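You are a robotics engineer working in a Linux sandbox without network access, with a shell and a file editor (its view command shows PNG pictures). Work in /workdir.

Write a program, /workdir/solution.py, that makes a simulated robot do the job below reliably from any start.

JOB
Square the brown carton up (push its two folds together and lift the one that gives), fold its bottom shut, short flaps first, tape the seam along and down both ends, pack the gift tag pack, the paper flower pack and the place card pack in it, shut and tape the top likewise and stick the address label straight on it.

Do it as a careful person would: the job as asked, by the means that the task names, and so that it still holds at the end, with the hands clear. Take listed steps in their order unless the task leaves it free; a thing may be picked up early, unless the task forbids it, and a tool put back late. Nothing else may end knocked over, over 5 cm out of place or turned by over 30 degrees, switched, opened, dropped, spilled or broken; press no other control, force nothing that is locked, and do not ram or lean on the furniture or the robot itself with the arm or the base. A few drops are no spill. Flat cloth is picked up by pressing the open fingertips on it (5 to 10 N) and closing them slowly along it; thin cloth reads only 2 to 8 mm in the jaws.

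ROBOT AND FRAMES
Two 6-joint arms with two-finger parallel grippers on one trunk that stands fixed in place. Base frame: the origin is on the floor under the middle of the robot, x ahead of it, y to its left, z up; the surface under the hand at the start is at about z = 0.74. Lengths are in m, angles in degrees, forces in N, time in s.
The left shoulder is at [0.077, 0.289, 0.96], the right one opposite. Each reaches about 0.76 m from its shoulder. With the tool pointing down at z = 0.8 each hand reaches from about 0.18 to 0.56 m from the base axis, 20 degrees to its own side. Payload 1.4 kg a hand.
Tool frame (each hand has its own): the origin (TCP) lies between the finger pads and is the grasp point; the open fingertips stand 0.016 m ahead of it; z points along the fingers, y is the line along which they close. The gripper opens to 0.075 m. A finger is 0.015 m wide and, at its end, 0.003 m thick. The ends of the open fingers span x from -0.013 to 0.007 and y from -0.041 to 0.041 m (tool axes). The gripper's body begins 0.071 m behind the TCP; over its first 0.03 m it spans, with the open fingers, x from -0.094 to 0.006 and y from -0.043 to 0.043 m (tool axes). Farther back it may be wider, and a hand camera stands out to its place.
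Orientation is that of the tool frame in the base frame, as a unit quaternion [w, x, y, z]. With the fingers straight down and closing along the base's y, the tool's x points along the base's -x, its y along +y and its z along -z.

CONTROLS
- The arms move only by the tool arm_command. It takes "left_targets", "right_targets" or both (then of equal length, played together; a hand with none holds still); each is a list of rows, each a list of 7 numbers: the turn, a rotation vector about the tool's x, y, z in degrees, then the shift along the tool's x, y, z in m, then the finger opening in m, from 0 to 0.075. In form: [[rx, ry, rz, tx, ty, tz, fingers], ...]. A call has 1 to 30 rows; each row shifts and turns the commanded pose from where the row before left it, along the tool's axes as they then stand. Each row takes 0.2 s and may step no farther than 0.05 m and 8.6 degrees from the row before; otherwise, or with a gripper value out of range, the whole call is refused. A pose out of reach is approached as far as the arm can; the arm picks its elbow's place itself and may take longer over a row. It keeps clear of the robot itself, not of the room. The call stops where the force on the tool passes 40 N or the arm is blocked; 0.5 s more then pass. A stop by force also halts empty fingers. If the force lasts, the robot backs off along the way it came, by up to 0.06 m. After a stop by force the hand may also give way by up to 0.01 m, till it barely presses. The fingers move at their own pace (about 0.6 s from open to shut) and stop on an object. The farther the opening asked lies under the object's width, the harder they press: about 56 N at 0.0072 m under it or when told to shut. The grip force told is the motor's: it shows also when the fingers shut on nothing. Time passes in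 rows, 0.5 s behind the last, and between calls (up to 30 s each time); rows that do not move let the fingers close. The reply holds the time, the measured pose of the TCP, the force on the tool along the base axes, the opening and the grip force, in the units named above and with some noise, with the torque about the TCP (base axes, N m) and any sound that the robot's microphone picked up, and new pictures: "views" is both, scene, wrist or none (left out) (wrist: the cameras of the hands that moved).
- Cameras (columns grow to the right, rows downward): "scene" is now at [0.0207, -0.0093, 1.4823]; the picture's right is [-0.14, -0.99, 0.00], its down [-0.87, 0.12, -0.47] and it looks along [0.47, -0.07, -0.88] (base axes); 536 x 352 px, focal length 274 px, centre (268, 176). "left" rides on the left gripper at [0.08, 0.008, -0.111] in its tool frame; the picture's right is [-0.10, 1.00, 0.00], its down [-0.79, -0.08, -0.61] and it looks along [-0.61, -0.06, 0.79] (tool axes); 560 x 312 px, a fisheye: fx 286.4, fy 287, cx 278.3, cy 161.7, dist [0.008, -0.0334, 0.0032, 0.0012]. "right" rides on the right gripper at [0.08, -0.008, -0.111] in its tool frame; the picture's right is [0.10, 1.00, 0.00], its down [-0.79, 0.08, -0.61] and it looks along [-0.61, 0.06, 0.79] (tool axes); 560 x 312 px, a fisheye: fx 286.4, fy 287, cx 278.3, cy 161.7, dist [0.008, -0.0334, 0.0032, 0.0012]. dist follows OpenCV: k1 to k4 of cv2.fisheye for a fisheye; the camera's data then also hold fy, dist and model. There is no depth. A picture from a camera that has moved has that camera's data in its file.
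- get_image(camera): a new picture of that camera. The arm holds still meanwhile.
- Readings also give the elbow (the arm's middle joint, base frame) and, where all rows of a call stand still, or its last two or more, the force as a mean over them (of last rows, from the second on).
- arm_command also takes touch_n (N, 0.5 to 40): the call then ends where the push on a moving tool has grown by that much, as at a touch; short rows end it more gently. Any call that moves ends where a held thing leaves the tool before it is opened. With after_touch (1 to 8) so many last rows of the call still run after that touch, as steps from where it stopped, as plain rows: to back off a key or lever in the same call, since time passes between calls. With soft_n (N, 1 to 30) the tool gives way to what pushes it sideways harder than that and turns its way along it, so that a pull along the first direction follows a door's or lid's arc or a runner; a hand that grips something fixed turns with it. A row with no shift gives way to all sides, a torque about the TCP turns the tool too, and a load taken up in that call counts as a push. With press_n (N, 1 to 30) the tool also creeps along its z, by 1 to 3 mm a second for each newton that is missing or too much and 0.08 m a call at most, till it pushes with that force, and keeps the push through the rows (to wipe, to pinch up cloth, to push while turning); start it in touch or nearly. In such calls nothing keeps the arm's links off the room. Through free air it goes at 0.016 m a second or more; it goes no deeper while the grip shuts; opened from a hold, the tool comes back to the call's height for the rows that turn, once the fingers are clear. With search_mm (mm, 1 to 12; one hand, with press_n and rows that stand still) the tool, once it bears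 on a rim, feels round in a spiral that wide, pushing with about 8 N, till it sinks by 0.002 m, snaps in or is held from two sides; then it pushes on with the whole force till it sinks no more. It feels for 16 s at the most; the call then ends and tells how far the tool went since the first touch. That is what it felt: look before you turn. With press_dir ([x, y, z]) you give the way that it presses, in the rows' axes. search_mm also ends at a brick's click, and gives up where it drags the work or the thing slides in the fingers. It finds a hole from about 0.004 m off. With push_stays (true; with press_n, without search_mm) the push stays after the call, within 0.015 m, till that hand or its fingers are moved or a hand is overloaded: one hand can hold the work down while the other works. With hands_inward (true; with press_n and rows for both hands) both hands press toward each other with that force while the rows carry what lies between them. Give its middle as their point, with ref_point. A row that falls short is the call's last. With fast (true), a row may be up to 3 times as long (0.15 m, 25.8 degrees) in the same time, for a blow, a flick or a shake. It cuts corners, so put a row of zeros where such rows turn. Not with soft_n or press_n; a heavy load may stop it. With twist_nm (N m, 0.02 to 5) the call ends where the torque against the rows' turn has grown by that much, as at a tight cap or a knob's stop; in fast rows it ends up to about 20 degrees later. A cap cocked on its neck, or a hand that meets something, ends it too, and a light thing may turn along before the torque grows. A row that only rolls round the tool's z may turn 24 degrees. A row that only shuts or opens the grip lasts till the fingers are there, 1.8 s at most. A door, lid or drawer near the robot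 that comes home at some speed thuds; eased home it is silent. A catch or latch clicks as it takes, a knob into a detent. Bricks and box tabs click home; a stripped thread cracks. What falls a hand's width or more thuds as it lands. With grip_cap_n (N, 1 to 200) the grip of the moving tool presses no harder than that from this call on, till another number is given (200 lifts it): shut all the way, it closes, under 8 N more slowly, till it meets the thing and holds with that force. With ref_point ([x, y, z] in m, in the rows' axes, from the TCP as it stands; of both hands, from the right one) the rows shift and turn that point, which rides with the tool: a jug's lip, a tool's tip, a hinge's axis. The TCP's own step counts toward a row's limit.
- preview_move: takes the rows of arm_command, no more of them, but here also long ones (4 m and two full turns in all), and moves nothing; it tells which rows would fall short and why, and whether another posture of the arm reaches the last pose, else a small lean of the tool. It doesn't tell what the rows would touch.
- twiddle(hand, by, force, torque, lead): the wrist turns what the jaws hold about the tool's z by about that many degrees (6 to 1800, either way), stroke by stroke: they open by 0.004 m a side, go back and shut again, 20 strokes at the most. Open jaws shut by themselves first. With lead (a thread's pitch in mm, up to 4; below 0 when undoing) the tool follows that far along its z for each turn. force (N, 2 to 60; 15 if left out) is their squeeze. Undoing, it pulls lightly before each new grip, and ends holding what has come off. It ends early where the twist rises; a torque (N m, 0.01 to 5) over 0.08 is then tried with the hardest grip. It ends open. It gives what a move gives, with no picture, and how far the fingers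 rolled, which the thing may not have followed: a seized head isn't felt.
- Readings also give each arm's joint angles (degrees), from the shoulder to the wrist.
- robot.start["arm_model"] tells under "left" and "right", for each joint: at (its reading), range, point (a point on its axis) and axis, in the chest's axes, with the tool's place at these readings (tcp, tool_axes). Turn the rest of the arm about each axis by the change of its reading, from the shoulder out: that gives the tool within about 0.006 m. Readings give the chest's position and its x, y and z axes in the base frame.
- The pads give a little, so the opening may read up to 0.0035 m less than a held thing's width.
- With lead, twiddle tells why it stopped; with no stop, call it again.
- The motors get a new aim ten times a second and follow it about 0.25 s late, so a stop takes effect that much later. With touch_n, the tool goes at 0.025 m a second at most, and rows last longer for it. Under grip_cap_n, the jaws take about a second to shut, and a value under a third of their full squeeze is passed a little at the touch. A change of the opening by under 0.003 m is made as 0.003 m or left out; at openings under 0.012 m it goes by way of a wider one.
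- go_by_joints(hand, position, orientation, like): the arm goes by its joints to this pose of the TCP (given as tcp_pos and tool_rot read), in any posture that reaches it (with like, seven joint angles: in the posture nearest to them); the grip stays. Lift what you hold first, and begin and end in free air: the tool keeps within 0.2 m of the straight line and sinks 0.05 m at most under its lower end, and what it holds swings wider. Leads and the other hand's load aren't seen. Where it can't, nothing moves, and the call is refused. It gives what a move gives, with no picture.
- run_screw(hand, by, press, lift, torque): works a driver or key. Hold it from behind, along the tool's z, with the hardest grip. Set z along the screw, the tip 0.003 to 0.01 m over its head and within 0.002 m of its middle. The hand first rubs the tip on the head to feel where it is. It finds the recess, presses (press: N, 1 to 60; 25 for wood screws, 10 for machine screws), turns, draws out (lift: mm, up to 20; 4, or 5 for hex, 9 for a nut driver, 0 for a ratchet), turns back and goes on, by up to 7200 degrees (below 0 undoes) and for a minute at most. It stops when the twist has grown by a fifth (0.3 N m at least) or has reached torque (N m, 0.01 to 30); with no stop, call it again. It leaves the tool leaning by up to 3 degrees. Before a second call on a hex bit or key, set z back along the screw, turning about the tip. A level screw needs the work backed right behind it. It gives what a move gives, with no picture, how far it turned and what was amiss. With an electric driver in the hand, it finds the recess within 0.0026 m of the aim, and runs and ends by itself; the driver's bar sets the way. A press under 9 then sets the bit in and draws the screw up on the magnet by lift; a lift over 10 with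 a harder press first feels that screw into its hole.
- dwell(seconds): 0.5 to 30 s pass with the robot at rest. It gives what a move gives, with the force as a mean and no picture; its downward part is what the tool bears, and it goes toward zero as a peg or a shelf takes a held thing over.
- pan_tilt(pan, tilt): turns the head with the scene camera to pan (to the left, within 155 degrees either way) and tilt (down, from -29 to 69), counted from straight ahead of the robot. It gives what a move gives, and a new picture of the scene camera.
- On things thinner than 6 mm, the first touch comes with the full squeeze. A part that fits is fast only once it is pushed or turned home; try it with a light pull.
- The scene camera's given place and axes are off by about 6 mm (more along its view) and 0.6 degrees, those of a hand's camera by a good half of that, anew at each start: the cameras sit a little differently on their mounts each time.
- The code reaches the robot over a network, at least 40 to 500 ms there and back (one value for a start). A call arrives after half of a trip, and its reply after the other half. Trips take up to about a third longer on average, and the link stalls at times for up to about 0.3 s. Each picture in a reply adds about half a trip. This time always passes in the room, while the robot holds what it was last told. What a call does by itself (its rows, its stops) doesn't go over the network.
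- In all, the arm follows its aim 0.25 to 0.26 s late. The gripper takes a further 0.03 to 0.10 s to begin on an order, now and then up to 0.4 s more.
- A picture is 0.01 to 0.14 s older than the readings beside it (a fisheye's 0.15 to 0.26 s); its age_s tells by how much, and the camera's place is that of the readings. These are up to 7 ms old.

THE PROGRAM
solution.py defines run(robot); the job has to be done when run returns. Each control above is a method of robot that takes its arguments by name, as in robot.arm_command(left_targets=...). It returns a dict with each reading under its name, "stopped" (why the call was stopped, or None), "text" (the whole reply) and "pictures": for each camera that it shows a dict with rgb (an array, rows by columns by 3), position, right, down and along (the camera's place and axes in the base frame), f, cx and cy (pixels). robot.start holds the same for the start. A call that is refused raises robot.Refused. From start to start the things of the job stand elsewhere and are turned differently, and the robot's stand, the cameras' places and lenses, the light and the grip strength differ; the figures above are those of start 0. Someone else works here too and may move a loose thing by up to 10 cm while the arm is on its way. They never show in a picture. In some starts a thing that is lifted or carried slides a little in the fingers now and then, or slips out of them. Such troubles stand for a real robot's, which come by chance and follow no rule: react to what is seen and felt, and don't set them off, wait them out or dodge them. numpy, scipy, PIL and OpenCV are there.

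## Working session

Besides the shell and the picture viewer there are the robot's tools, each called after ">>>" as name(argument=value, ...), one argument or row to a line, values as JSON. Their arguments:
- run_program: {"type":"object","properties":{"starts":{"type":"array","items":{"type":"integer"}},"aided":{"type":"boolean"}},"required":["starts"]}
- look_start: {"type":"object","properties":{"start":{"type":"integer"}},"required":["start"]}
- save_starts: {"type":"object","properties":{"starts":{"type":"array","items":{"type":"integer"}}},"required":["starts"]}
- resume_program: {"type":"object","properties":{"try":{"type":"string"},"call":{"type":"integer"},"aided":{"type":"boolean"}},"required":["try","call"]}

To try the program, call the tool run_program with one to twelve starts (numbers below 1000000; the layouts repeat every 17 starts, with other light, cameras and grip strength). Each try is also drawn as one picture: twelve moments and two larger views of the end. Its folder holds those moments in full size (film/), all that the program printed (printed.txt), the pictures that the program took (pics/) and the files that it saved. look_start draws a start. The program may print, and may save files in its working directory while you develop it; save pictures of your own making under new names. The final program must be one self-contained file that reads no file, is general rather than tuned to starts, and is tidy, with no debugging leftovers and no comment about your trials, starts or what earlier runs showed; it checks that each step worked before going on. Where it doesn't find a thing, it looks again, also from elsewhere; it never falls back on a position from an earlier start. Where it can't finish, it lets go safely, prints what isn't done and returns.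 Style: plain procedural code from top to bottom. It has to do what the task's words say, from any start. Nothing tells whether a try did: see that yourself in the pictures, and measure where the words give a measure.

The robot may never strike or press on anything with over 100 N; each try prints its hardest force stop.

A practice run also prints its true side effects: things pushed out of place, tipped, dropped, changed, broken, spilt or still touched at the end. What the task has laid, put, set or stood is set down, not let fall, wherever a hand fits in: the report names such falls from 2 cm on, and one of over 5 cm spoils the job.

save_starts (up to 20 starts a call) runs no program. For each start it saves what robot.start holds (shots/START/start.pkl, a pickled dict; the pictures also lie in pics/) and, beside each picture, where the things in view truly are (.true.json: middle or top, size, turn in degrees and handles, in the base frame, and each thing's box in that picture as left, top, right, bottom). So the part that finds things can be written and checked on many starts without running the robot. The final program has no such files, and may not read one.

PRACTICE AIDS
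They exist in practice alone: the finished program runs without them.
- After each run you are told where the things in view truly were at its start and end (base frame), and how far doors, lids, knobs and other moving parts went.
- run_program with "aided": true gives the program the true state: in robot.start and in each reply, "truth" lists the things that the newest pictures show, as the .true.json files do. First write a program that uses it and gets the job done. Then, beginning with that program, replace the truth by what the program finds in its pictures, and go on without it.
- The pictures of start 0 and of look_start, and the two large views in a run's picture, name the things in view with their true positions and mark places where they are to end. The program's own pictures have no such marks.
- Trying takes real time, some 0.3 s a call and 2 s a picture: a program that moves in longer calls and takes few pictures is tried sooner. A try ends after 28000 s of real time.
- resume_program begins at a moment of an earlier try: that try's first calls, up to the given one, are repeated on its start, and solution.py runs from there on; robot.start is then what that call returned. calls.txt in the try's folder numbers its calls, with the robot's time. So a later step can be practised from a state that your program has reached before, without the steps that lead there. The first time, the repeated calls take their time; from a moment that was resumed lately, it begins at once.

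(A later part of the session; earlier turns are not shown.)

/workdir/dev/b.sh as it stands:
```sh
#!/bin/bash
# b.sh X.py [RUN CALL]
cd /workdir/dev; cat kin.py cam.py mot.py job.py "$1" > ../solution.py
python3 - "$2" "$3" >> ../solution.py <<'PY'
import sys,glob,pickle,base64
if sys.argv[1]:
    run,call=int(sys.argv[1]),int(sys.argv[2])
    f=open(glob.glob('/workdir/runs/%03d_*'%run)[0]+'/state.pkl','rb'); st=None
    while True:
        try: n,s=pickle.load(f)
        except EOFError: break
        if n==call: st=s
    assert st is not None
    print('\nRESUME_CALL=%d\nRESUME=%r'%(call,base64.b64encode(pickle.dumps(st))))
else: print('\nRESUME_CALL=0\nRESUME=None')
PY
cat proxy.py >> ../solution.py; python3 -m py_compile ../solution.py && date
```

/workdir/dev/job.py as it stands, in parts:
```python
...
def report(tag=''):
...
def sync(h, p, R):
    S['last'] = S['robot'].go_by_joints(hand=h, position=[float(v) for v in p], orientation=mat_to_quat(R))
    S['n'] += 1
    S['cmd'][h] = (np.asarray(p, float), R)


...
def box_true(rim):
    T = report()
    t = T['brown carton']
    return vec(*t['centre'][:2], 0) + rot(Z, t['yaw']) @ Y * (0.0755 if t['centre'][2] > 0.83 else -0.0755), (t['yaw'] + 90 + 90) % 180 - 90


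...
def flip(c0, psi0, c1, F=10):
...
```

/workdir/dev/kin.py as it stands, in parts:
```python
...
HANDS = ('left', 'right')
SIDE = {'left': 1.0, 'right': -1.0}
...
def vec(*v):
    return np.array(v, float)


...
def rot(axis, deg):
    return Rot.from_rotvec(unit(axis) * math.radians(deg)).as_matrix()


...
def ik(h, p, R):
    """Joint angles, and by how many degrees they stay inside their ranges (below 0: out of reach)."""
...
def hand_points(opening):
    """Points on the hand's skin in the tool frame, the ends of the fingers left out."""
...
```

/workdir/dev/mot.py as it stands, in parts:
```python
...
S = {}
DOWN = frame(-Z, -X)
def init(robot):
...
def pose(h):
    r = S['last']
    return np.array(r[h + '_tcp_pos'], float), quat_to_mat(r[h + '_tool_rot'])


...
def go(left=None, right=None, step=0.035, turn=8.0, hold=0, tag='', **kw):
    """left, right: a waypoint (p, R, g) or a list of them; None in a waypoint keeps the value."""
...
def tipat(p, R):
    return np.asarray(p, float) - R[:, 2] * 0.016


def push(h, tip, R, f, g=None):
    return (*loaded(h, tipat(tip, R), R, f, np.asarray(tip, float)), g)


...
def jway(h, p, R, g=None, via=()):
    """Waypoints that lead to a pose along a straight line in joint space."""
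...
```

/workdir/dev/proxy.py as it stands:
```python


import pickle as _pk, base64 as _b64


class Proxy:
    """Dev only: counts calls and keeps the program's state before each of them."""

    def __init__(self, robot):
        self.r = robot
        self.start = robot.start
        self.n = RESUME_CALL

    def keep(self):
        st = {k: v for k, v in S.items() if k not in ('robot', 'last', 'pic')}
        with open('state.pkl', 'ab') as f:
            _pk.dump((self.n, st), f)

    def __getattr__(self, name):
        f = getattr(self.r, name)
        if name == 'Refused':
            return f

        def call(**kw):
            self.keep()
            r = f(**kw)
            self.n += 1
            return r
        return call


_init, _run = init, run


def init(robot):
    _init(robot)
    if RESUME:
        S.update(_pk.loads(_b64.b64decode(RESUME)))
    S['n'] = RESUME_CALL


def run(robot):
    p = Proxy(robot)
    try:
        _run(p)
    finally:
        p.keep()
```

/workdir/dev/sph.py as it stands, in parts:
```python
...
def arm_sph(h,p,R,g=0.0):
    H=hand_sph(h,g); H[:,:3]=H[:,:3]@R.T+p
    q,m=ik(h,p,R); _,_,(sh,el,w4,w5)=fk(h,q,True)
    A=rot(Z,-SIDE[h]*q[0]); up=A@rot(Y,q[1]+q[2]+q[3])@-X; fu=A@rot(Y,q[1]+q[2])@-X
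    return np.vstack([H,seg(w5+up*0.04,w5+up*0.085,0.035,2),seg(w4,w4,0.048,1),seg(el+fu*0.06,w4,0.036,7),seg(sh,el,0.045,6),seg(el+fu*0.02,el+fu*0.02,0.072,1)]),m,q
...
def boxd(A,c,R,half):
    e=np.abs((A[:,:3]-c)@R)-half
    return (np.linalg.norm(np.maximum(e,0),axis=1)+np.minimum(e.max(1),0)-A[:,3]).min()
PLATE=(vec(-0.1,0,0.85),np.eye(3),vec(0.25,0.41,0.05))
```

>>> resume_program(
  try="runs/047_start0",
  call=136,
  aided=true,
)

```text
start 0: the program ran to its end; ended at 315 s after 14 calls; force stops 1, the hardest at 46 N; side effects: none; picture: runs/048_start0/film.png
truly, at the start (base frame, m): brown carton middle [0.417, -0.15, 0.742], turned -90.0 degrees; gift tag pack middle [0.37, 0.026, 0.752], turned 28.0 degrees; brown carton inside top [0.377, -0.15, 0.818], turned -90.0 degrees; paper flower pack middle [0.328, 0.137, 0.757], turned -158.0 degrees; place card pack middle [0.443, 0.137, 0.755], turned -147.0 degrees; address label middle [0.544, 0.1, 0.815], turned -90.0 degrees; brown carton front bottom flap middle [0.333, -0.15, 0.742], turned to 0.0 degrees (shut 90.0, open 0.0); brown carton left bottom flap middle [0.337, -0.115, 0.748], turned to 0.0 degrees (shut 90.0, open 0.0); brown carton back bottom flap middle [0.333, -0.3, 0.751], turned to 0.0 degrees (shut 90.0, open 0.0); brown carton left wall middle [0.417, -0.115, 0.748], turned to 2.0 degrees (shut 90.0, open 0.0); brown carton back wall middle [0.417, -0.3, 0.751], turned to 178.0 degrees (shut 90.0, open 0.0); brown carton front top flap middle [0.501, -0.15, 0.742], turned to 0.0 degrees (shut 90.0, open 0.0); brown carton left top flap middle [0.497, -0.115, 0.748], turned to 0.0 degrees (shut 90.0, open 0.0); brown carton back top flap middle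 [0.501, -0.3, 0.751], turned to 0.0 degrees (shut 90.0, open 0.0); label feeder middle [0.577, 0.1, 0.777], turned -90.0 degrees; blue tape gun middle [0.457, -0.515, 0.769], turned 0.0 degrees
truly, at the end (base frame, m): brown carton middle [0.258, -0.127, 0.861], turned -136.0 degrees; gift tag pack middle [0.353, 0.061, 0.752], turned 43.0 degrees; brown carton inside top [0.312, -0.182, 0.901], turned -136.0 degrees; paper flower pack middle [0.328, 0.137, 0.757], turned -158.0 degrees; place card pack middle [0.443, 0.137, 0.755], turned -147.0 degrees; address label middle [0.544, 0.1, 0.815], turned -90.0 degrees; brown carton left bottom flap middle [0.361, -0.132, 0.902], turned to 91.9 degrees (shut 90.0, open 0.0); brown carton left wall middle [0.39, -0.107, 0.861], turned to 87.5 degrees (shut 90.0, open 0.0); brown carton back bottom flap middle [0.334, -0.215, 0.907], turned to 89.9 degrees (shut 90.0, open 0.0); brown carton back wall middle [0.36, -0.242, 0.861], turned to 92.5 degrees (shut 90.0, open 0.0); brown carton right bottom flap middle [0.257, -0.237, 0.903], turned to 89.7 degrees (shut 90.0, open 0.0); brown carton right wall middle [0.229, -0.262, 0.861], turned to 87.5 degrees (shut 90.0, open 0.0); blue tape gun middle [0.294, -0.367, 0.769], turned -42.0 degrees; brown carton front bottom flap middle [0.285, -0.155, 0.907], turned to 90.0 degrees (shut 90.0, open 0.0); brown carton left top flap middle [0.39, -0.107, 0.782], turned to 0.4 degrees (shut 90.0, open 0.0); brown carton back top flap middle [0.359, -0.24, 0.778], turned to 3.5 degrees (shut 90.0, open 0.0)
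truly, parts that move: brown carton front bottom flap turns from 90 (shut) to 0 (open) degrees: 0 at the start, 0 to 90.4 on the way, 90 at the end; brown carton left bottom flap turns from 90 (shut) to 0 (open) degrees: 0 at the start, 0 to 92.8 on the way, 91.9 at the end; brown carton back bottom flap turns from 90 (shut) to 0 (open) degrees: 0 at the start, 0 to 90.3 on the way, 89.9 at the end; brown carton left wall turns from 90 (shut) to 0 (open) degrees: 2 at the start, 2 to 87.5 on the way, 87.5 at the end; brown carton back wall turns from 90 (shut) to 0 (open) degrees: 178 at the start, 92.5 to 178 on the way, 92.5 at the end; brown carton front top flap turns from 90 (shut) to 0 (open) degrees: 0 at the start, 0 to 2 on the way, 1.1 at the end; brown carton left top flap turns from 90 (shut) to 0 (open) degrees: 0 at the start, 0 to 0.4 on the way, 0.4 at the end; brown carton back top flap turns from 90 (shut) to 0 (open) degrees: 0 at the start, 0 to 3.5 on the way, 3.5 at the end
#137 pic scene
     wall [87.4] [0.39, -0.081, 0.861] -80.0 90 in [0.465, -0.068, 0.901] bB 90 fB 90 lB 93 rB 91 fT 0 rT 1 []
[ 0.4644 -0.0679  0.    ] 10.0
#139 t296  l [0.452 0.068 0.954] e [ 18. -23.  12.] [-11.  -5.  -3.] F [-0.8, -0.4, 0.9] g 0.0492 0.1
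#139 t296  r [ 0.476 -0.239  0.985] e [ -9. -11.  43.] [ 0. -3.  0.] F [2.7, -1.1, -3.4] g 0.0002 0.1
#140 t298  l [0.462 0.042 0.874] e [ 25. -35.  15.] [-10.  -5.  -2.] F [-0.9, 2.5, 0.3] g 0.0492 0.0
#140 t298  r [ 0.48  -0.213  0.918] e [-2.  1. 59.] [ 4. -4.  0.] F [1.3, -1.9, 7.0] g 0.0 43.3
#141 t300  l [0.469 0.028 0.869] e [26. -8. -9.] [-4.  0.  4.] F [-1.2, 25.5, -1.3] g 0.049 0.1
#141 t300  r [ 0.498 -0.206  0.92 ] e [ 34. -39.  49.] [ -7. -13.  -4.] F [2.7, -22.9, 9.8] g 0.0 42.9
#142 pic scene
    clasped wall [87.4] [0.372, -0.116, 0.861] -76.0 91 in [0.447, -0.098, 0.9] bB 90 fB 90 lB 93 rB 91 fT 0 lT 0 rT 1 []
#143 t305  l [ 0.441 -0.12   0.943] e [ 11. -28.  46.] [-11.  -5.  -3.] F [-3.3, 1.3, 1.5] g 0.0492 0.1
#143 t305  r [ 0.37  -0.313  0.964] e [-11.  -5.  42.] [ 2. -2.  0.] F [-0.3, 1.7, 0.1] g 0.0 43.3
#144 pic scene
    half wall [87.5] [0.275, -0.116, 0.861] -133.0 90 in [0.331, -0.168, 0.901] bB 90 fB 90 lB 92 rB 90 fT 1 lT 0 rT 1 []
#145 t309  l [ 0.452 -0.143  0.91 ] e [ 14. -35.  51.] [-11.  -5.  -3.] F [-5.9, 2.7, 2.8] g 0.0492 0.0
#145 t309  r [ 0.36  -0.31   0.898] e [-8. -3. 42.] [ 2. -2.  0.] F [-0.3, -0.7, 1.4] g 0.0 43.4
#146 pic scene
    turned wall [87.5] [0.26, -0.125, 0.861] -135.0 90 in [0.314, -0.18, 0.901] bB 90 fB 90 lB 92 rB 90 lT 0 rT 1 []
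#147 t311  l [ 0.453 -0.15   0.878] e [ 15. -42.  53.] [-11.  -5.  -3.] F [-1.4, 1.3, 2.2] g 0.0492 0.2
#147 t311  r [ 0.363 -0.309  0.864] e [-4. -2. 42.] [ 2. -2.  0.] F [-0.6, 0.2, 1.9] g 0.0 42.6
#148 pic scene
    down wall [87.5] [0.258, -0.127, 0.861] -136.0 90 in [0.312, -0.182, 0.901] bB 90 fB 90 lB 92 rB 90 lT 0 rT 1 []
#149 t314  l [ 0.471 -0.083  0.986] e [ 10. -23.  41.] [-11.  -5.  -3.] F [-0.7, -0.3, -1.7] g 0.0492 0.1
#149 t314  r [ 0.341 -0.37   0.978] e [-11.  -6.  36.] [ 2. -2.  0.] F [-0.4, 0.8, -1.3] g 0.0 43.3
#150 pic scene
    free wall [87.5] [0.258, -0.127, 0.861] -136.0 90 in [0.312, -0.182, 0.901] bB 90 fB 90 lB 92 rB 90 lT 0 rT 1 []
```

```bash
cd /workdir; ls runs/048_start0/film; sed -n '68,140p' runs/048_start0/calls.txt | awk '{printf "%s:%s ", $1,$2}'; echo; sed -n '68,140p' runs/047_start0/calls.txt | awk '{printf "%s:%s ", $1,$2}'; python3 dev/v.py 48 3 0.8 f0 f2 f4 f6 f8 f11
```

```text
00_139s.png
01_156s.png
02_166s.png
03_188s.png
04_214s.png
05_239s.png
06_253s.png
07_283s.png
08_300s.png
09_309s.png
10_311s.png
11_315s.png
68:142.0 69:143.3 70:144.8 71:145.8 72:147.3 73:148.1 74:149.7 75:151.1 76:153.3 77:155.9 78:161.4 79:163.6 80:163.7 81:165.6 82:167.2 83:167.2 84:169.5 85:171.3 86:171.4 87:172.6 88:174.4 89:175.8 90:177.3 91:179.3 92:180.7 93:182.5 94:187.9 95:190.5 96:196.5 97:198.0 98:200.3 99:200.3 100:207.0 101:207.8 102:213.8 103:213.9 104:216.5 105:222.6 106:222.6 107:226.9 108:228.7 109:229.7 110:235.7 111:237.0 112:239.4 113:242.2 114:247.6 115:249.8 116:249.9 117:251.8 118:253.4 119:253.4 120:255.7 121:257.7 122:257.8 123:259.0 124:260.0 125:261.1 126:262.1 127:263.7 128:265.1 129:266.9 130:268.3 131:270.1 132:275.5 133:277.1 134:283.2 135:285.6 136:288.8 137:288.9 138:295.5 139:296.5 140:298.4 
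68:142.0 69:143.3 70:144.8 71:145.8 72:147.3 73:148.1 74:149.7 75:151.1 76:153.3 77:155.9 78:161.4 79:163.6 80:163.7 81:165.6 82:167.2 83:167.2 84:169.5 85:171.3 86:171.4 87:172.6 88:173.6 89:175.0 90:176.6 91:178.6 92:180.0 93:181.8 94:187.2 95:188.8 96:190.2 97:191.6 98:193.4 99:193.5 100:200.1 101:200.9 102:206.9 103:207.0 104:209.7 105:215.7 106:215.8 107:220.0 108:221.6 109:222.4 110:224.0 111:225.6 112:228.0 113:230.8 114:236.2 115:238.7 116:238.7 117:240.6 118:242.2 119:242.3 120:244.5 121:246.5 122:246.6 123:247.8 124:248.8 125:249.8 126:250.8 127:252.4 128:253.8 129:255.6 130:257.0 131:258.8 132:264.2 133:265.8 134:267.2 135:268.6 136:270.6 /workdir/runs/048_start0 6 (1536, 640)
```

View /workdir/pics/a.png

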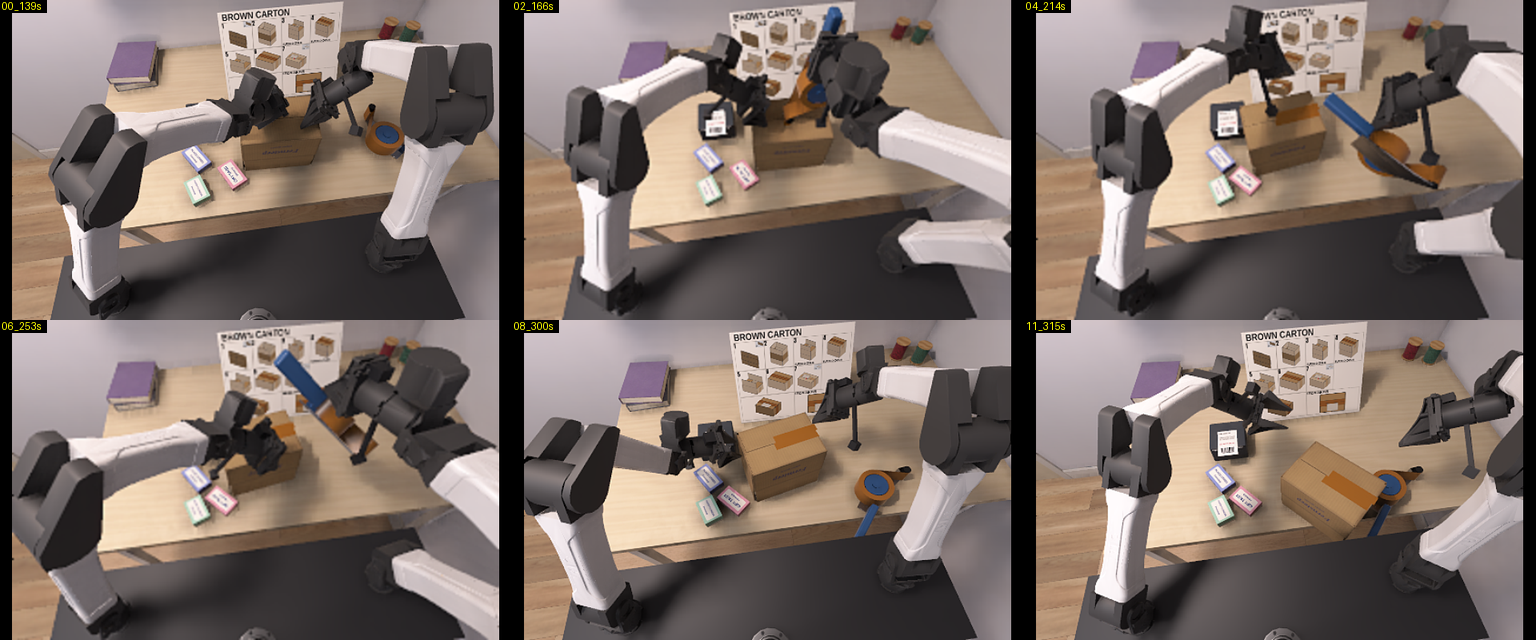

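```bash
cd /workdir; tail -3 runs/044_start0/calls.txt; cat >> dev/job.py <<'E'


def resync(up=0.0):
    if up:
        go(**{h: (S['cmd'][h][0] + Z * up, None) for h in HANDS})
    for h in HANDS:
        sync(h, *pose(h))
E
cat > dev/q1.py <<'E'


def run(robot):
    init(robot); S['quiet'] = 0
    rim = 0.907
    resync(0.07)
    c, psi = box_true(rim)
    print(c, psi)
    flip(c, psi, vec(0.41, -0.21, 0))
E
dev/b.sh q1.py 44 160; sed -n 150,170p runs/044_start0/calls.txt; tail -20 dev/p4.py
```

```text
166 359.1 s arm_command
167 360.3 s go_by_joints
168 360.4 s get_image
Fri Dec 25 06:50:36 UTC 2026
150 293.1 s arm_command
151 294.8 s arm_command
152 300.2 s arm_command
153 305.7 s arm_command
154 311.1 s arm_command
155 316.5 s arm_command
156 322.0 s arm_command
157 327.4 s arm_command
158 332.8 s arm_command
159 338.2 s arm_command
160 343.6 s arm_command
161 349.0 s arm_command
162 349.1 s get_image
163 354.8 s arm_command
164 356.4 s arm_command
165 357.8 s arm_command
166 359.1 s arm_command
167 360.3 s go_by_joints
168 360.4 s get_image
    for z in (-0.035, -0.05, -0.07):
        r = go(right=gun_way(at(-0.1225, z), gun_axes(u, 88), u * 5 - Z), step=0.008, tag=str(z))
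        print(z, pose('right')[0], heard(r))
    go(right=gun_way(at(-0.16, -0.06), gun_axes(u, 92)), step=0.01)
    go(right=gun_way(at(-0.25, -0.06), gun_axes(u, 92)), step=0.02)
    G1 = gun_axes(u, 88); o1 = at(-0.25, -0.06)
    def sw(k): return gun_way(PARK_O + (o1 - PARK_O) * k + Z * 0.07 * (1 - k), PARK_G @ Rot.from_rotvec(np.radians(rotvec(PARK_G.T @ G1)) * k).as_matrix())
    for i in range(5):
        for ks in (np.linspace(1, 0, 9)[1:], np.linspace(0, 1, 9)[1:]):
            go(right=[sw(k) for k in ks], step=0.045)
            print(i, gap('right'))
            if gap('right') < 0.01:
                break
        if gap('right') < 0.01:
            break
    shot('right')
    if gap('right') > 0.01:
        put_gun()
    p, R = look_pose('right', vec(0.40, -0.45, 0.97), c + u * -0.11 + Z * 0.87)
    sync('right', p, R); shot('right')
```

```bash
cd /workdir; dev/b.sh q1.py 44 168
```

```text
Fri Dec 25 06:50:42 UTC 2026
```

>>> resume_program(
  try="runs/044_start0",
  call=168,
  aided=true,
)

```text
start 0: the program ran to its end; ended at 389 s after 17 calls; force stops 0; side effects: none; picture: runs/049_start0/film.png
truly, at the start (base frame, m): brown carton middle [0.417, -0.15, 0.742], turned -90.0 degrees; gift tag pack middle [0.37, 0.026, 0.752], turned 28.0 degrees; brown carton inside top [0.377, -0.15, 0.818], turned -90.0 degrees; paper flower pack middle [0.328, 0.137, 0.757], turned -158.0 degrees; place card pack middle [0.443, 0.137, 0.755], turned -147.0 degrees; address label middle [0.544, 0.1, 0.815], turned -90.0 degrees; brown carton front bottom flap middle [0.333, -0.15, 0.742], turned to 0.0 degrees (shut 90.0, open 0.0); brown carton left bottom flap middle [0.337, -0.115, 0.748], turned to 0.0 degrees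 (shut 90.0, open 0.0); brown carton back bottom flap middle [0.333, -0.3, 0.751], turned to 0.0 degrees (shut 90.0, open 0.0); brown carton left wall middle [0.417, -0.115, 0.748], turned to 2.0 degrees (shut 90.0, open 0.0); brown carton back wall middle [0.417, -0.3, 0.751], turned to 178.0 degrees (shut 90.0, open 0.0); brown carton front top flap middle [0.501, -0.15, 0.742], turned to 0.0 degrees (shut 90.0, open 0.0); brown carton left top flap middle [0.497, -0.115, 0.748], turned to 0.0 degrees (shut 90.0, open 0.0); brown carton back top flap middle [0.501, -0.3, 0.751], turned to 0.0 degrees (shut 90.0, open 0.0); label feeder middle [0.577, 0.1, 0.777], turned -90.0 degrees; blue tape gun middle [0.457, -0.515, 0.769], turned 0.0 degrees
truly, at the end (base frame, m): brown carton middle [0.423, -0.213, 0.742], turned 70.0 degrees; gift tag pack middle [0.37, 0.026, 0.752], turned 28.0 degrees; paper flower pack middle [0.328, 0.137, 0.757], turned -158.0 degrees; place card pack middle [0.443, 0.137, 0.755], turned -147.0 degrees; address label middle [0.544, 0.1, 0.815], turned -90.0 degrees; brown carton right wall middle [0.463, -0.105, 0.819], turned to 87.4 degrees (shut 90.0, open 0.0); brown carton left wall middle [0.385, -0.315, 0.819], turned to 87.4 degrees (shut 90.0, open 0.0); brown carton right top flap middle [0.388, -0.077, 0.818], turned to -0.0 degrees (shut 90.0, open 0.0); brown carton left top flap middle [0.31, -0.287, 0.819], turned to -0.0 degrees (shut 90.0, open 0.0); brown carton right bottom flap middle [0.489, -0.155, 0.82], turned to 89.7 degrees (shut 90.0, open 0.0); brown carton back wall middle [0.425, -0.207, 0.895], turned to 92.6 degrees (shut 90.0, open 0.0); brown carton back top flap middle [0.346, -0.178, 0.893],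 turned to 3.3 degrees (shut 90.0, open 0.0); brown carton back bottom flap middle [0.468, -0.223, 0.857], turned to 89.9 degrees (shut 90.0, open 0.0); brown carton front bottom flap middle [0.466, -0.229, 0.78], turned to 90.0 degrees (shut 90.0, open 0.0); blue tape gun middle [0.425, -0.547, 0.767], turned 87.0 degrees; label feeder middle [0.577, 0.1, 0.777], turned -90.0 degrees
truly, parts that move: brown carton front bottom flap turns from 90 (shut) to 0 (open) degrees: 0 at the start, 0 to 90.3 on the way, 90 at the end; brown carton left bottom flap turns from 90 (shut) to 0 (open) degrees: 0 at the start, 0 to 92.5 on the way, 90.9 at the end; brown carton back bottom flap turns from 90 (shut) to 0 (open) degrees: 0 at the start, 0 to 90.2 on the way, 89.9 at the end; brown carton left wall turns from 90 (shut) to 0 (open) degrees: 2 at the start, 2 to 87.4 on the way, 87.4 at the end; brown carton back wall turns from 90 (shut) to 0 (open) degrees: 178 at the start, 92.6 to 178 on the way, 92.6 at the end; brown carton front top flap turns from 90 (shut) to 0 (open) degrees: 0 at the start, 0 to 1.9 on the way, 1.3 at the end; brown carton left top flap turns from 90 (shut) to 0 (open) degrees: 0 at the start, 0 to 0 on the way, -0 at the end; brown carton back top flap turns from 90 (shut) to 0 (open) degrees: 0 at the start, 0 to 3.4 on the way, 3.3 at the end
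#169 t361  l [ 0.403 -0.097  0.992] e [ 11. -20.  30.] [-10.  -5.  -2.] F [-0.5, 0.5, -3.1] g 0.0454 0.1
#169 t361  r [ 0.383 -0.353  0.945] e [ 1. -2. -1.] [-0.  0.  0.] F [0.9, -0.2, -1.5] g 0.0599 0.1
#172 pic scene
     wall [87.4] [0.491, -0.173, 0.861] 94.0 90 in [0.414, -0.179, 0.901] bB 90 fB 90 lB 92 rB 90 bT 3 lT -0 rT -0 []
[ 0.4157 -0.1783  0.    ] 4.0
#174 t372  l [ 0.401 -0.016  0.941] e [-1.  1. -1.] [0. 0. 0.] F [0.3, -1.3, -0.6] g 0.0503 0.1
#174 t372  r [ 0.42  -0.34   0.942] e [-0.  1.  0.] [0. 0. 0.] F [-2.5, 1.5, -0.6] g 0.0 42.8
#175 t373  l [ 0.402 -0.03   0.858] e [-1.  1. -0.] [ 0. -0.  0.] F [-0.2, 1.1, 2.1] g 0.0503 0.0
#175 t373  r [ 0.422 -0.325  0.86 ] e [2. 1. 2.] [ 0. -0.  0.] F [-2.6, 1.3, 0.9] g 0.0 43.0
#176 t375  l [ 0.404 -0.055  0.86 ] e [ -1.  19. -22.] [5. 4. 4.] F [-2.6, 13.7, -0.8] g 0.0503 0.0
#176 t375  r [ 0.419 -0.301  0.859] e [ 13. -24. -13.] [-8. -4. -0.] F [2.0, -14.6, 3.5] g 0.0 42.6
#177 pic scene
    clasped wall [87.4] [0.491, -0.173, 0.861] 96.0 90 in [0.414, -0.181, 0.901] bB 90 fB 90 lB 92 rB 90 bT 3 fT 2 lT -0 rT -0 []
#178 t380  l [ 0.427 -0.084  0.897] e [-3.  7. -0.] [ 0. -1. -2.] F [3.5, 9.8, -1.4] g 0.0503 0.2
#178 t380  r [ 0.385 -0.33   0.906] e [  4. -21. -16.] [-8. -1.  0.] F [-2.0, -9.6, -0.6] g 0.0 42.0
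#179 pic scene
    half wall [87.4] [0.46, -0.214, 0.838] 81.0 30 in [0.455, -0.217, 0.924] bB 90 fB 90 lB 92 rB 90 bT 3 fT 1 lT -0 rT -0 []
#180 t384  l [ 0.45  -0.097  0.846] e [ 12.  11. -13.] [ 4. -0.  3.] F [-1.5, 13.4, 0.2] g 0.0503 0.0
#180 t384  r [ 0.365 -0.33   0.84 ] e [ -3. -23. -17.] [-8.  1.  0.] F [-2.8, -12.0, 1.0] g 0.0 42.3
#181 pic scene
    turned wall [87.4] [0.43, -0.216, 0.757] 71.0 7 in None bB 90 fB 90 lB 91 rB 90 bT 3 fT 2 lT -0 rT -0 []
#182 t386  l [ 0.45  -0.095  0.812] e [ 12.  13. -13.] [ 5. -1.  3.] F [4.7, 12.3, 0.0] g 0.0503 0.0
#182 t386  r [ 0.366 -0.327  0.81 ] e [ -2. -20. -12.] [-7.  1. -0.] F [-5.3, -10.9, 4.6] g 0.0 43.0
#183 pic scene
    down wall [87.4] [0.423, -0.212, 0.742] 70.0 0 in None bB 90 fB 90 lB 91 rB 90 bT 3 fT 1 lT -0 rT -0 []
#184 t389  l [ 0.463 -0.059  0.944] e [ 2.  1. -1.] [0. 0. 0.] F [0.4, -0.7, -2.7] g 0.0503 0.1
#184 t389  r [ 0.351 -0.365  0.939] e [-1. -1. -2.] [-0.  1. -0.] F [1.9, -0.1, -0.6] g 0.0 43.2
#185 pic scene
    free wall [87.4] [0.423, -0.213, 0.742] 70.0 0 in None bB 90 fB 90 lB 91 rB 90 bT 3 lT -0 rT -0 []
```

```bash
cd /workdir; cat > dev/f4.py <<'E'
exec(open('/workdir/dev/sph.py').read())
from scipy.optimize import differential_evolution
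def cp(h,v,th): return rot(Y,th+v[0])@rot(X,-SIDE[h]*v[1])@rot(Z,v[2])@DOWN
def score(h,v,show=False):
    worst=99
    for cx,cy,psi in [(0.42,-0.19,-5)]+([] if show else [(0.47,-0.15,-5),(0.39,-0.22,-5)]):
      for th,z in ((0,0.817),(0,0.86),(30,0.89),(60,0.89),(90,0.85),(90,0.798)):
        B=rot(Z,psi); R=B@cp(h,v,th); c=vec(cx,cy,z)
        p=tipat(c+B@Y*SIDE[h]*0.111,R)
        q,m=ik(h,p,R)
        H=hand_points(0.0)@R.T+p
        low=(H[:,2].min()-0.785)*1000
        wall=(((H-c)@B@Y*SIDE[h])[14:].min()-0.111)*1000
        A,_,_=arm_sph(h,p,R); pl=boxd(A[-14:-8],*PLATE)*1000
        if show: print(q.round(0),round(m),round(low),round(wall),round(pl))
        worst=min(worst,m,low+5,wall,pl)
    return worst
for h in HANDS:
  for lo in (-180,0):
    r=differential_evolution(lambda v:-score(h,v),[(-100,10),(30,80),(lo,lo+180)],maxiter=15,popsize=8,seed=1,polish=False)
    print(h,r.x,score(h,r.x)); score(h,r.x,True)
E
python3 dev/f4.py
```

```text
left [-73.0179  53.1294 -85.0347] 1.6225044318426374
[ 46.  52. 131. -82.  76. -74.] 5 -1 2 69
[ 46.  41. 134. -75.  76. -74.] 12 42 2 81
[ 42.  24. 122. -27.  66. -57.] 50 76 2 175
[ 36.  31.  97.  11.  52. -45.] 44 88 2 252
[ 32.  53.  65.  43.  38. -40.] 30 49 2 263
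[ 32.  58.  69.  34.  38. -40.] 30 -3 2 249
left [-73.6099  44.09    66.1431] 7.909383034473967
[ 37.  52. 128. -78.  77.  75.] 9 7 8 107
[ 37.  42. 130. -70.  77.  75.] 17 50 8 115
[ 34.  29. 118. -23.  68.  88.] 27 97 8 189
[31. 36. 96. 15. 56. 97.] 18 94 8 254
[28. 57. 67. 49. 44. 99.] 16 55 8 259
[28. 62. 69. 41. 44. 99.] 16 3 8 245
right [-76.4499  42.943  -64.2688] 5.474105981066387
[-31.  45. 147. -75.  22.  48.] 12 3 6 69
[-31.  32. 150. -65.  22.  48.] 14 46 6 85
[-28.  16. 129.  11.  33.  34.] 25 101 6 190
[-25.  28. 105.  50.  45.  36.] 33 98 6 256
[-22.  50.  81.  76.  53.  43.] 7 57 6 269
[-22.  56.  83.  69.  53.  43.] 14 5 6 254
right [-71.9055  48.4968  77.4932] -3.7954274808260773
[-26.  39. 161. -78.  23. -94.] 9 -8 -4 47
[-26.  22. 163. -62.  23. -94.] 9 35 -4 76
[ -22.    2.  136.   19.   32. -102.] 13 80 -4 198
[-18.  19. 106.  58.  41. -98.] 17 102 -4 277
[-16.  46.  77.  85.  46. -92.] -2 65 -4 287
[-16.  51.  81.  77.  46. -92.] 6 13 -4 275
```

```bash
cd /workdir; cat >> dev/job.py <<'E'


def quarter_turn(c0, psi0, c1, psi1, F=8):
    CL = {'left': rot(X, -52) @ rot(Z, -88) @ DOWN, 'right': rot(X, 44) @ rot(Z, -66) @ DOWN}

    def way(c, psi, th, out, f):
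        W = rot(Z, psi)
        return {h: push(h, c + W @ Y * SIDE[h] * (0.115 + out), W @ rot(Y, th - 73) @ CL[h], -W @ Y * SIDE[h] * f + Z * 0.06 * f, 0.0) for h in HANDS}

    def run(ways, **kw):
        go(**{h: [w[h] for w in ways] for h in HANDS}, **kw)
    top = max(c0[2], c1[2]) + 0.045
    run([way(c0 + Z * 0.03, psi0, 10, 0.03, 0), way(c0, psi0, 0, 0.025, 0)], step=0.025)
    run([way(c0, psi0, 0, 0.0, 1), way(c0, psi0, 0, 0.0, F)], step=0.01)
    ways = []
    for k in np.linspace(0, 1, 7):
        c = c0 + (c1 - c0) * k
        c[2] = np.interp(k, [0, 0.25, 0.6, 1], [c0[2] + 0.02, top, top, c1[2] + 0.02])
        ways.append(way(c, psi0 + (psi1 - psi0) * k, 90 * k, 0, F))
    run(ways, step=0.015, turn=6)
    report('turned')
    run([way(c1 - Z * 0.008, psi1, 90, 0, F), way(c1 - Z * 0.004, psi1, 90, 0, 0), way(c1, psi1, 90, 0.03, 0), way(c1 + Z * 0.04, psi1, 70, 0.035, 0)], step=0.012)
    return report('free')
E
cat > dev/q1.py <<'E'


def run(robot):
    init(robot); S['quiet'] = 0
    rim = 0.907
    resync(0.07)
    c, psi = box_true(rim)
    print(c, psi)
    CL = {'left': rot(X, -52) @ rot(Z, -88) @ DOWN, 'right': rot(X, 44) @ rot(Z, -66) @ DOWN}
    go(**{h: jway(h, c + Y * SIDE[h] * 0.17 + Z * 0.96, rot(Y, -40) @ CL[h], 0.0) for h in HANDS}, step=0.045, turn=8.5)
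    T = quarter_turn(c + Z * 0.85, psi, vec(0.43, -0.19, 0.817), -5)
    t = T['brown carton']
    psi = (t['yaw'] + 180) % 180 - 90
    c = vec(*t['centre'][:2], 0.817) + rot(Z, psi) @ X * -0.01
    print(c, psi)
    quarter_turn(c, psi, vec(0.42, -0.19, 0.799), 0)
    go(**{h: (S['cmd'][h][0] + Z * 0.12, None) for h in HANDS})
    report()
E
dev/b.sh q1.py 44 168
```

```text
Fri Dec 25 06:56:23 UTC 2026
```

>>> resume_program(
  try="runs/044_start0",
  call=168,
  aided=true,
)

```text
start 0: the program ran to its end; ended at 394 s after 19 calls; force stops 0; side effects: none; picture: runs/050_start0/film.png
truly, at the start (base frame, m): brown carton middle [0.417, -0.15, 0.742], turned -90.0 degrees; gift tag pack middle [0.37, 0.026, 0.752], turned 28.0 degrees; brown carton inside top [0.377, -0.15, 0.818], turned -90.0 degrees; paper flower pack middle [0.328, 0.137, 0.757], turned -158.0 degrees; place card pack middle [0.443, 0.137, 0.755], turned -147.0 degrees; address label middle [0.544, 0.1, 0.815], turned -90.0 degrees; brown carton front bottom flap middle [0.333, -0.15, 0.742], turned to 0.0 degrees (shut 90.0, open 0.0); brown carton left bottom flap middle [0.337, -0.115, 0.748], turned to 0.0 degrees (shut 90.0, open 0.0); brown carton back bottom flap middle [0.333, -0.3, 0.751], turned to 0.0 degrees (shut 90.0, open 0.0); brown carton left wall middle [0.417, -0.115, 0.748], turned to 2.0 degrees (shut 90.0, open 0.0); brown carton back wall middle [0.417, -0.3, 0.751], turned to 178.0 degrees (shut 90.0, open 0.0); brown carton front top flap middle [0.501, -0.15, 0.742], turned to 0.0 degrees (shut 90.0, open 0.0); brown carton left top flap middle [0.497, -0.115, 0.748], turned to 0.0 degrees (shut 90.0, open 0.0); brown carton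 back top flap middle [0.501, -0.3, 0.751], turned to 0.0 degrees (shut 90.0, open 0.0); label feeder middle [0.577, 0.1, 0.777], turned -90.0 degrees; blue tape gun middle [0.457, -0.515, 0.769], turned 0.0 degrees
truly, at the end (base frame, m): brown carton middle [0.441, -0.197, 0.787], turned 107.0 degrees; gift tag pack middle [0.37, 0.026, 0.752], turned 28.0 degrees; paper flower pack middle [0.328, 0.137, 0.757], turned -158.0 degrees; place card pack middle [0.443, 0.137, 0.755], turned -147.0 degrees; address label middle [0.544, 0.1, 0.815], turned -90.0 degrees; brown carton right top flap middle [0.481, -0.065, 0.867], turned to 1.3 degrees (shut 90.0, open 0.0); brown carton left top flap middle [0.545, -0.278, 0.867], turned to 1.5 degrees (shut 90.0, open 0.0); brown carton front top flap middle [0.444, -0.196, 0.871], turned to 5.2 degrees (shut 90.0, open 0.0); brown carton right wall middle [0.481, -0.064, 0.788], turned to 87.5 degrees (shut 90.0, open 0.0); brown carton left wall middle [0.546, -0.279, 0.788], turned to 87.5 degrees (shut 90.0, open 0.0); brown carton back top flap middle [0.584, -0.147, 0.871], turned to 2.4 degrees (shut 90.0, open 0.0); brown carton right bottom flap middle [0.494, -0.1, 0.746], turned to 89.7 degrees (shut 90.0, open 0.0); brown carton left bottom flap middle [0.533, -0.242, 0.746], turned to 89.9 degrees (shut 90.0, open 0.0); blue tape gun middle [0.421, -0.557, 0.767], turned 90.0 degrees; brown carton front bottom flap middle [0.478, -0.186, 0.742], turned to 90.0 degrees (shut 90.0, open 0.0); brown carton back wall middle [0.586, -0.146, 0.788], turned to 92.5 degrees (shut 90.0, open 0.0)
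truly, parts that move: brown carton front bottom flap turns from 90 (shut) to 0 (open) degrees: 0 at the start, 0 to 90.1 on the way, 90 at the end; brown carton left bottom flap turns from 90 (shut) to 0 (open) degrees: 0 at the start, 0 to 92.4 on the way, 89.9 at the end; brown carton back bottom flap turns from 90 (shut) to 0 (open) degrees: 0 at the start, 0 to 90 on the way, 89.9 at the end; brown carton left wall turns from 90 (shut) to 0 (open) degrees: 2 at the start, 2 to 87.5 on the way, 87.5 at the end; brown carton back wall turns from 90 (shut) to 0 (open) degrees: 178 at the start, 92.5 to 178 on the way, 92.5 at the end; brown carton front top flap turns from 90 (shut) to 0 (open) degrees: 0 at the start, 0 to 18.3 on the way, 5.2 at the end; brown carton left top flap turns from 90 (shut) to 0 (open) degrees: 0 at the start, -1.3 to 2.3 on the way, 1.5 at the end; brown carton back top flap turns from 90 (shut) to 0 (open) degrees: 0 at the start, 0 to 3.4 on the way, 2.4 at the end
.  19. -10.] [2. 1. 6.] F [-2.3, 11.3, -1.7] g 0.0 42.7
#175 t372  r [ 0.413 -0.304  0.855] e [ 10. -10.  -5.] [-4. -2. -3.] F [3.4, -9.4, -2.6] g 0.0 42.9
#176 t377  l [ 0.442 -0.059  0.845] e [ -2.  22. -14.] [7. 2. 2.] F [-6.6, 13.2, -0.1] g 0.0 43.1
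#176 t377  r [ 0.448 -0.302  0.896] e [23.  3. 36.] [ 9. -5. -7.] F [-4.3, -11.3, 25.8] g 0.0 42.3
#177 pic scene
    turned wall [87.4] [0.491, -0.179, 0.857] 93.0 88 in [0.415, -0.183, 0.899] bB 90 fB 90 lB 92 rB 90 fT 18 lT -0 rT 0 []
#178 t380  l [ 0.444 -0.027  0.869] e [1. 1. 2.] [-0.  0.  0.] F [3.6, -1.5, -1.0] g 0.0 43.2
#178 t380  r [ 0.415 -0.35   0.868] e [-1.  0. -0.] [-0.  0. -0.] F [3.6, -2.2, -2.0] g 0.0 42.9
#179 pic scene
    free wall [87.4] [0.476, -0.18, 0.861] 90.0 90 in [0.4, -0.18, 0.901] bB 90 fB 90 lB 92 rB 90 fT 5 lT -1 rT 2 []
[ 0.466 -0.18   0.817] 0.0
#180 t383  l [ 0.456 -0.027  0.821] e [-0.  0.  1.] [-0.  0.  0.] F [-0.5, 0.3, 3.2] g 0.0 42.9
#180 t383  r [ 0.456 -0.332  0.822] e [ 1. -1.  2.] [-0.  0. -0.] F [-0.4, -0.6, 2.6] g 0.0 42.3
#181 t385  l [ 0.452 -0.057  0.824] e [ 7. 14. -8.] [2. 1. 4.] F [-1.7, 9.7, 1.1] g 0.0 42.9
#181 t385  r [ 0.456 -0.307  0.822] e [ 12. -13.  -3.] [-4. -2. -4.] F [2.0, -9.1, -0.1] g 0.0 42.6
   !! reach right -2.8 [-21.  62.  69.  86.  51.  41.]
#182 t389  l [ 0.428 -0.071  0.838] e [ 1.  9. -4.] [2. 1. 1.] F [-3.2, 9.8, 2.2] g 0.0 42.8
#182 t389  r [ 0.424 -0.317  0.827] e [ -1. -12. -16.] [-5. -2.  2.] F [-5.1, -5.7, -1.2] g 0.0 43.2
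#183 pic scene
    turned wall [87.5] [0.479, -0.191, 0.829] 90.0 3 in [0.515, -0.193, 0.907] bB 90 fB 90 lB 92 rB 90 bT 2 fT 5 lT 2 rT 2 []
   !! reach right -3.2 [-25.  68.  61.  86.  57.  37.]
#184 t392  l [ 0.419 -0.027  0.849] e [-0.  1. -0.] [-0.  0.  0.] F [4.0, -1.3, -1.4] g 0.0 43.4
#184 t392  r [ 0.42  -0.35   0.851] e [0. 1. 0.] [ 0.  0. -0.] F [3.8, -1.6, -1.0] g 0.0 42.7
#185 pic scene
    free wall [87.5] [0.441, -0.197, 0.787] 107.0 90 in None fB 90 lB 90 rB 90 bT 2 fT 5 lT 2 rT 1 []
   !! reach right -9.8 [-28.  42.  67.  93.  51.  29.]
#186 t394  l [ 0.42  -0.028  0.966] e [ 1. -1. -3.] [-0.  0.  0.] F [1.2, -1.2, -1.1] g 0.0 43.1
#186 t394  r [ 0.428 -0.354  0.942] e [  9.  -3. -29.] [-2. -3. -0.] F [0.4, 0.1, -2.1] g 0.0 42.6
     right hand out of reach, approached as far as the arm can: row 4 (row 4: joint 4 at its end (1 is at the shoulder); short by 0.024 m and 0.0 degrees)
#187 pic scene
     wall [87.5] [0.441, -0.197, 0.787] 107.0 90 in None fB 90 lB 90 rB 90 bT 2 fT 5 lT 2 rT 1 []
```

```bash
cd /workdir; head -12 runs/050_start0/printed.txt; python3 dev/v.py 50 3 1.4 s0:6@130,60,480,290
```

```text
#169 t361  l [ 0.402 -0.096  0.992] e [ 10. -20.  31.] [-10.  -5.  -2.] F [0.1, -0.9, -2.8] g 0.0454 0.0
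#169 t361  r [ 0.383 -0.353  0.944] e [ 1. -2. -2.] [-0.  0.  0.] F [0.7, -0.2, -1.3] g 0.0599 0.0
#172 pic scene
     wall [87.4] [0.491, -0.173, 0.861] 94.0 90 in [0.414, -0.179, 0.901] bB 90 fB 90 lB 92 rB 90 bT 3 lT -0 rT -0 []
[ 0.4157 -0.1783  0.    ] 4.0
#173 t369  l [ 0.415 -0.008  0.958] e [-1. -0. -2.] [ 0.  1. -0.] F [2.8, -1.2, -0.4] g 0.0 42.3
#173 t369  r [ 0.416 -0.349  0.959] e [ 1. -1. -1.] [ 0.  0. -0.] F [-2.1, 2.0, -0.2] g 0.0 43.3
#174 t370  l [ 0.397 -0.027  0.852] e [ 2. -0. -0.] [-0.  0. -0.] F [-1.1, 0.9, 3.8] g 0.0 42.9
#174 t370  r [ 0.415 -0.331  0.855] e [-0. -1.  2.] [-0.  0. -0.] F [0.2, -0.5, 1.9] g 0.0 43.4
#175 t372  l [ 0.398 -0.052  0.856] e [ 11.  19. -10.] [2. 1. 6.] F [-2.3, 11.3, -1.7] g 0.0 42.7
#175 t372  r [ 0.413 -0.304  0.855] e [ 10. -10.  -5.] [-4. -2. -3.] F [3.4, -9.4, -2.6] g 0.0 42.9
#176 t377  l [ 0.442 -0.059  0.845] e [ -2.  22. -14.] [7. 2. 2.] F [-6.6, 13.2, -0.1] g 0.0 43.1
/workdir/runs/050_start0 7 (1467, 644)
```

View /workdir/pics/a.png

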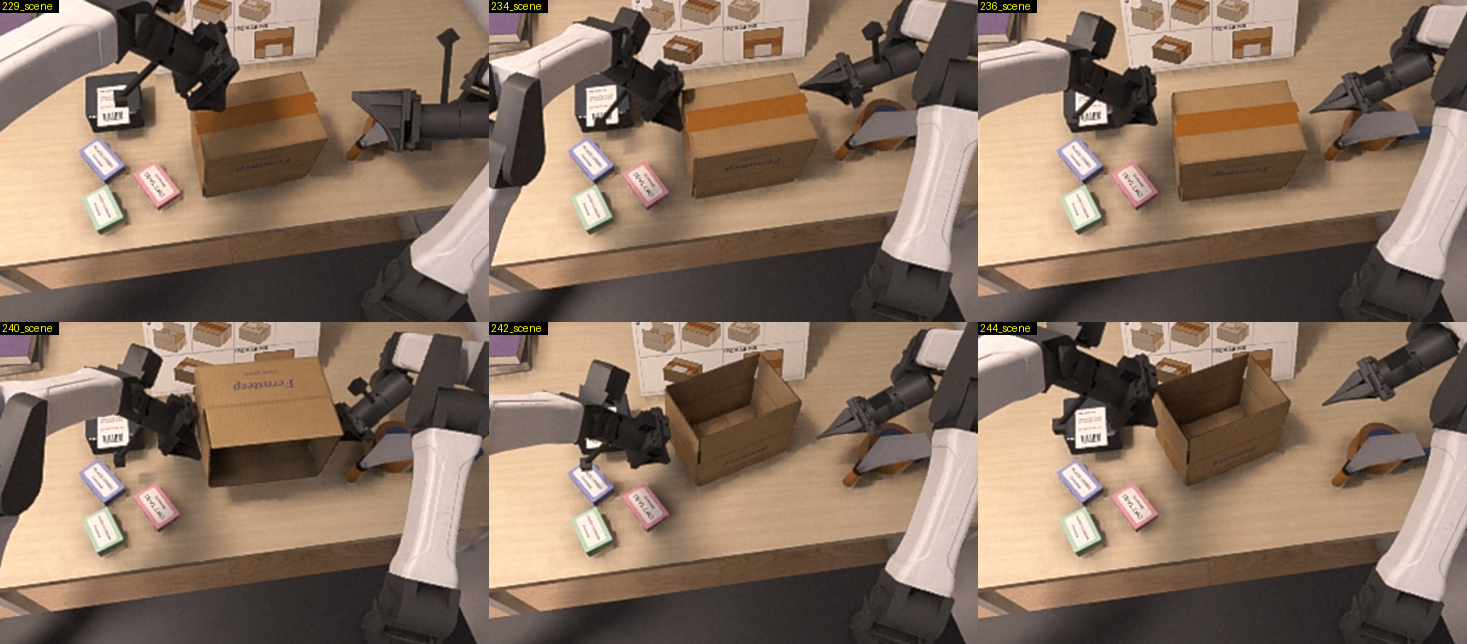

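```bash
cd /workdir; python3 - <<'E'
s=open('dev/job.py').read()
s=s.replace("""    run(ways, step=0.015, turn=6)
    report('turned')
    run([way(c1 - Z * 0.008""","""    for w in ways:
        run([w], step=0.015, turn=6)
        report('turn')
    run([way(c1 - Z * 0.008""")
open('dev/job.py','w').write(s)
s=open('dev/q1.py').read()
s=s[:s.index("    t = T['brown carton']")]
open('dev/q1.py','w').write(s)
E
dev/b.sh q1.py 44 168
```

```text
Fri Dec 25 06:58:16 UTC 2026
```

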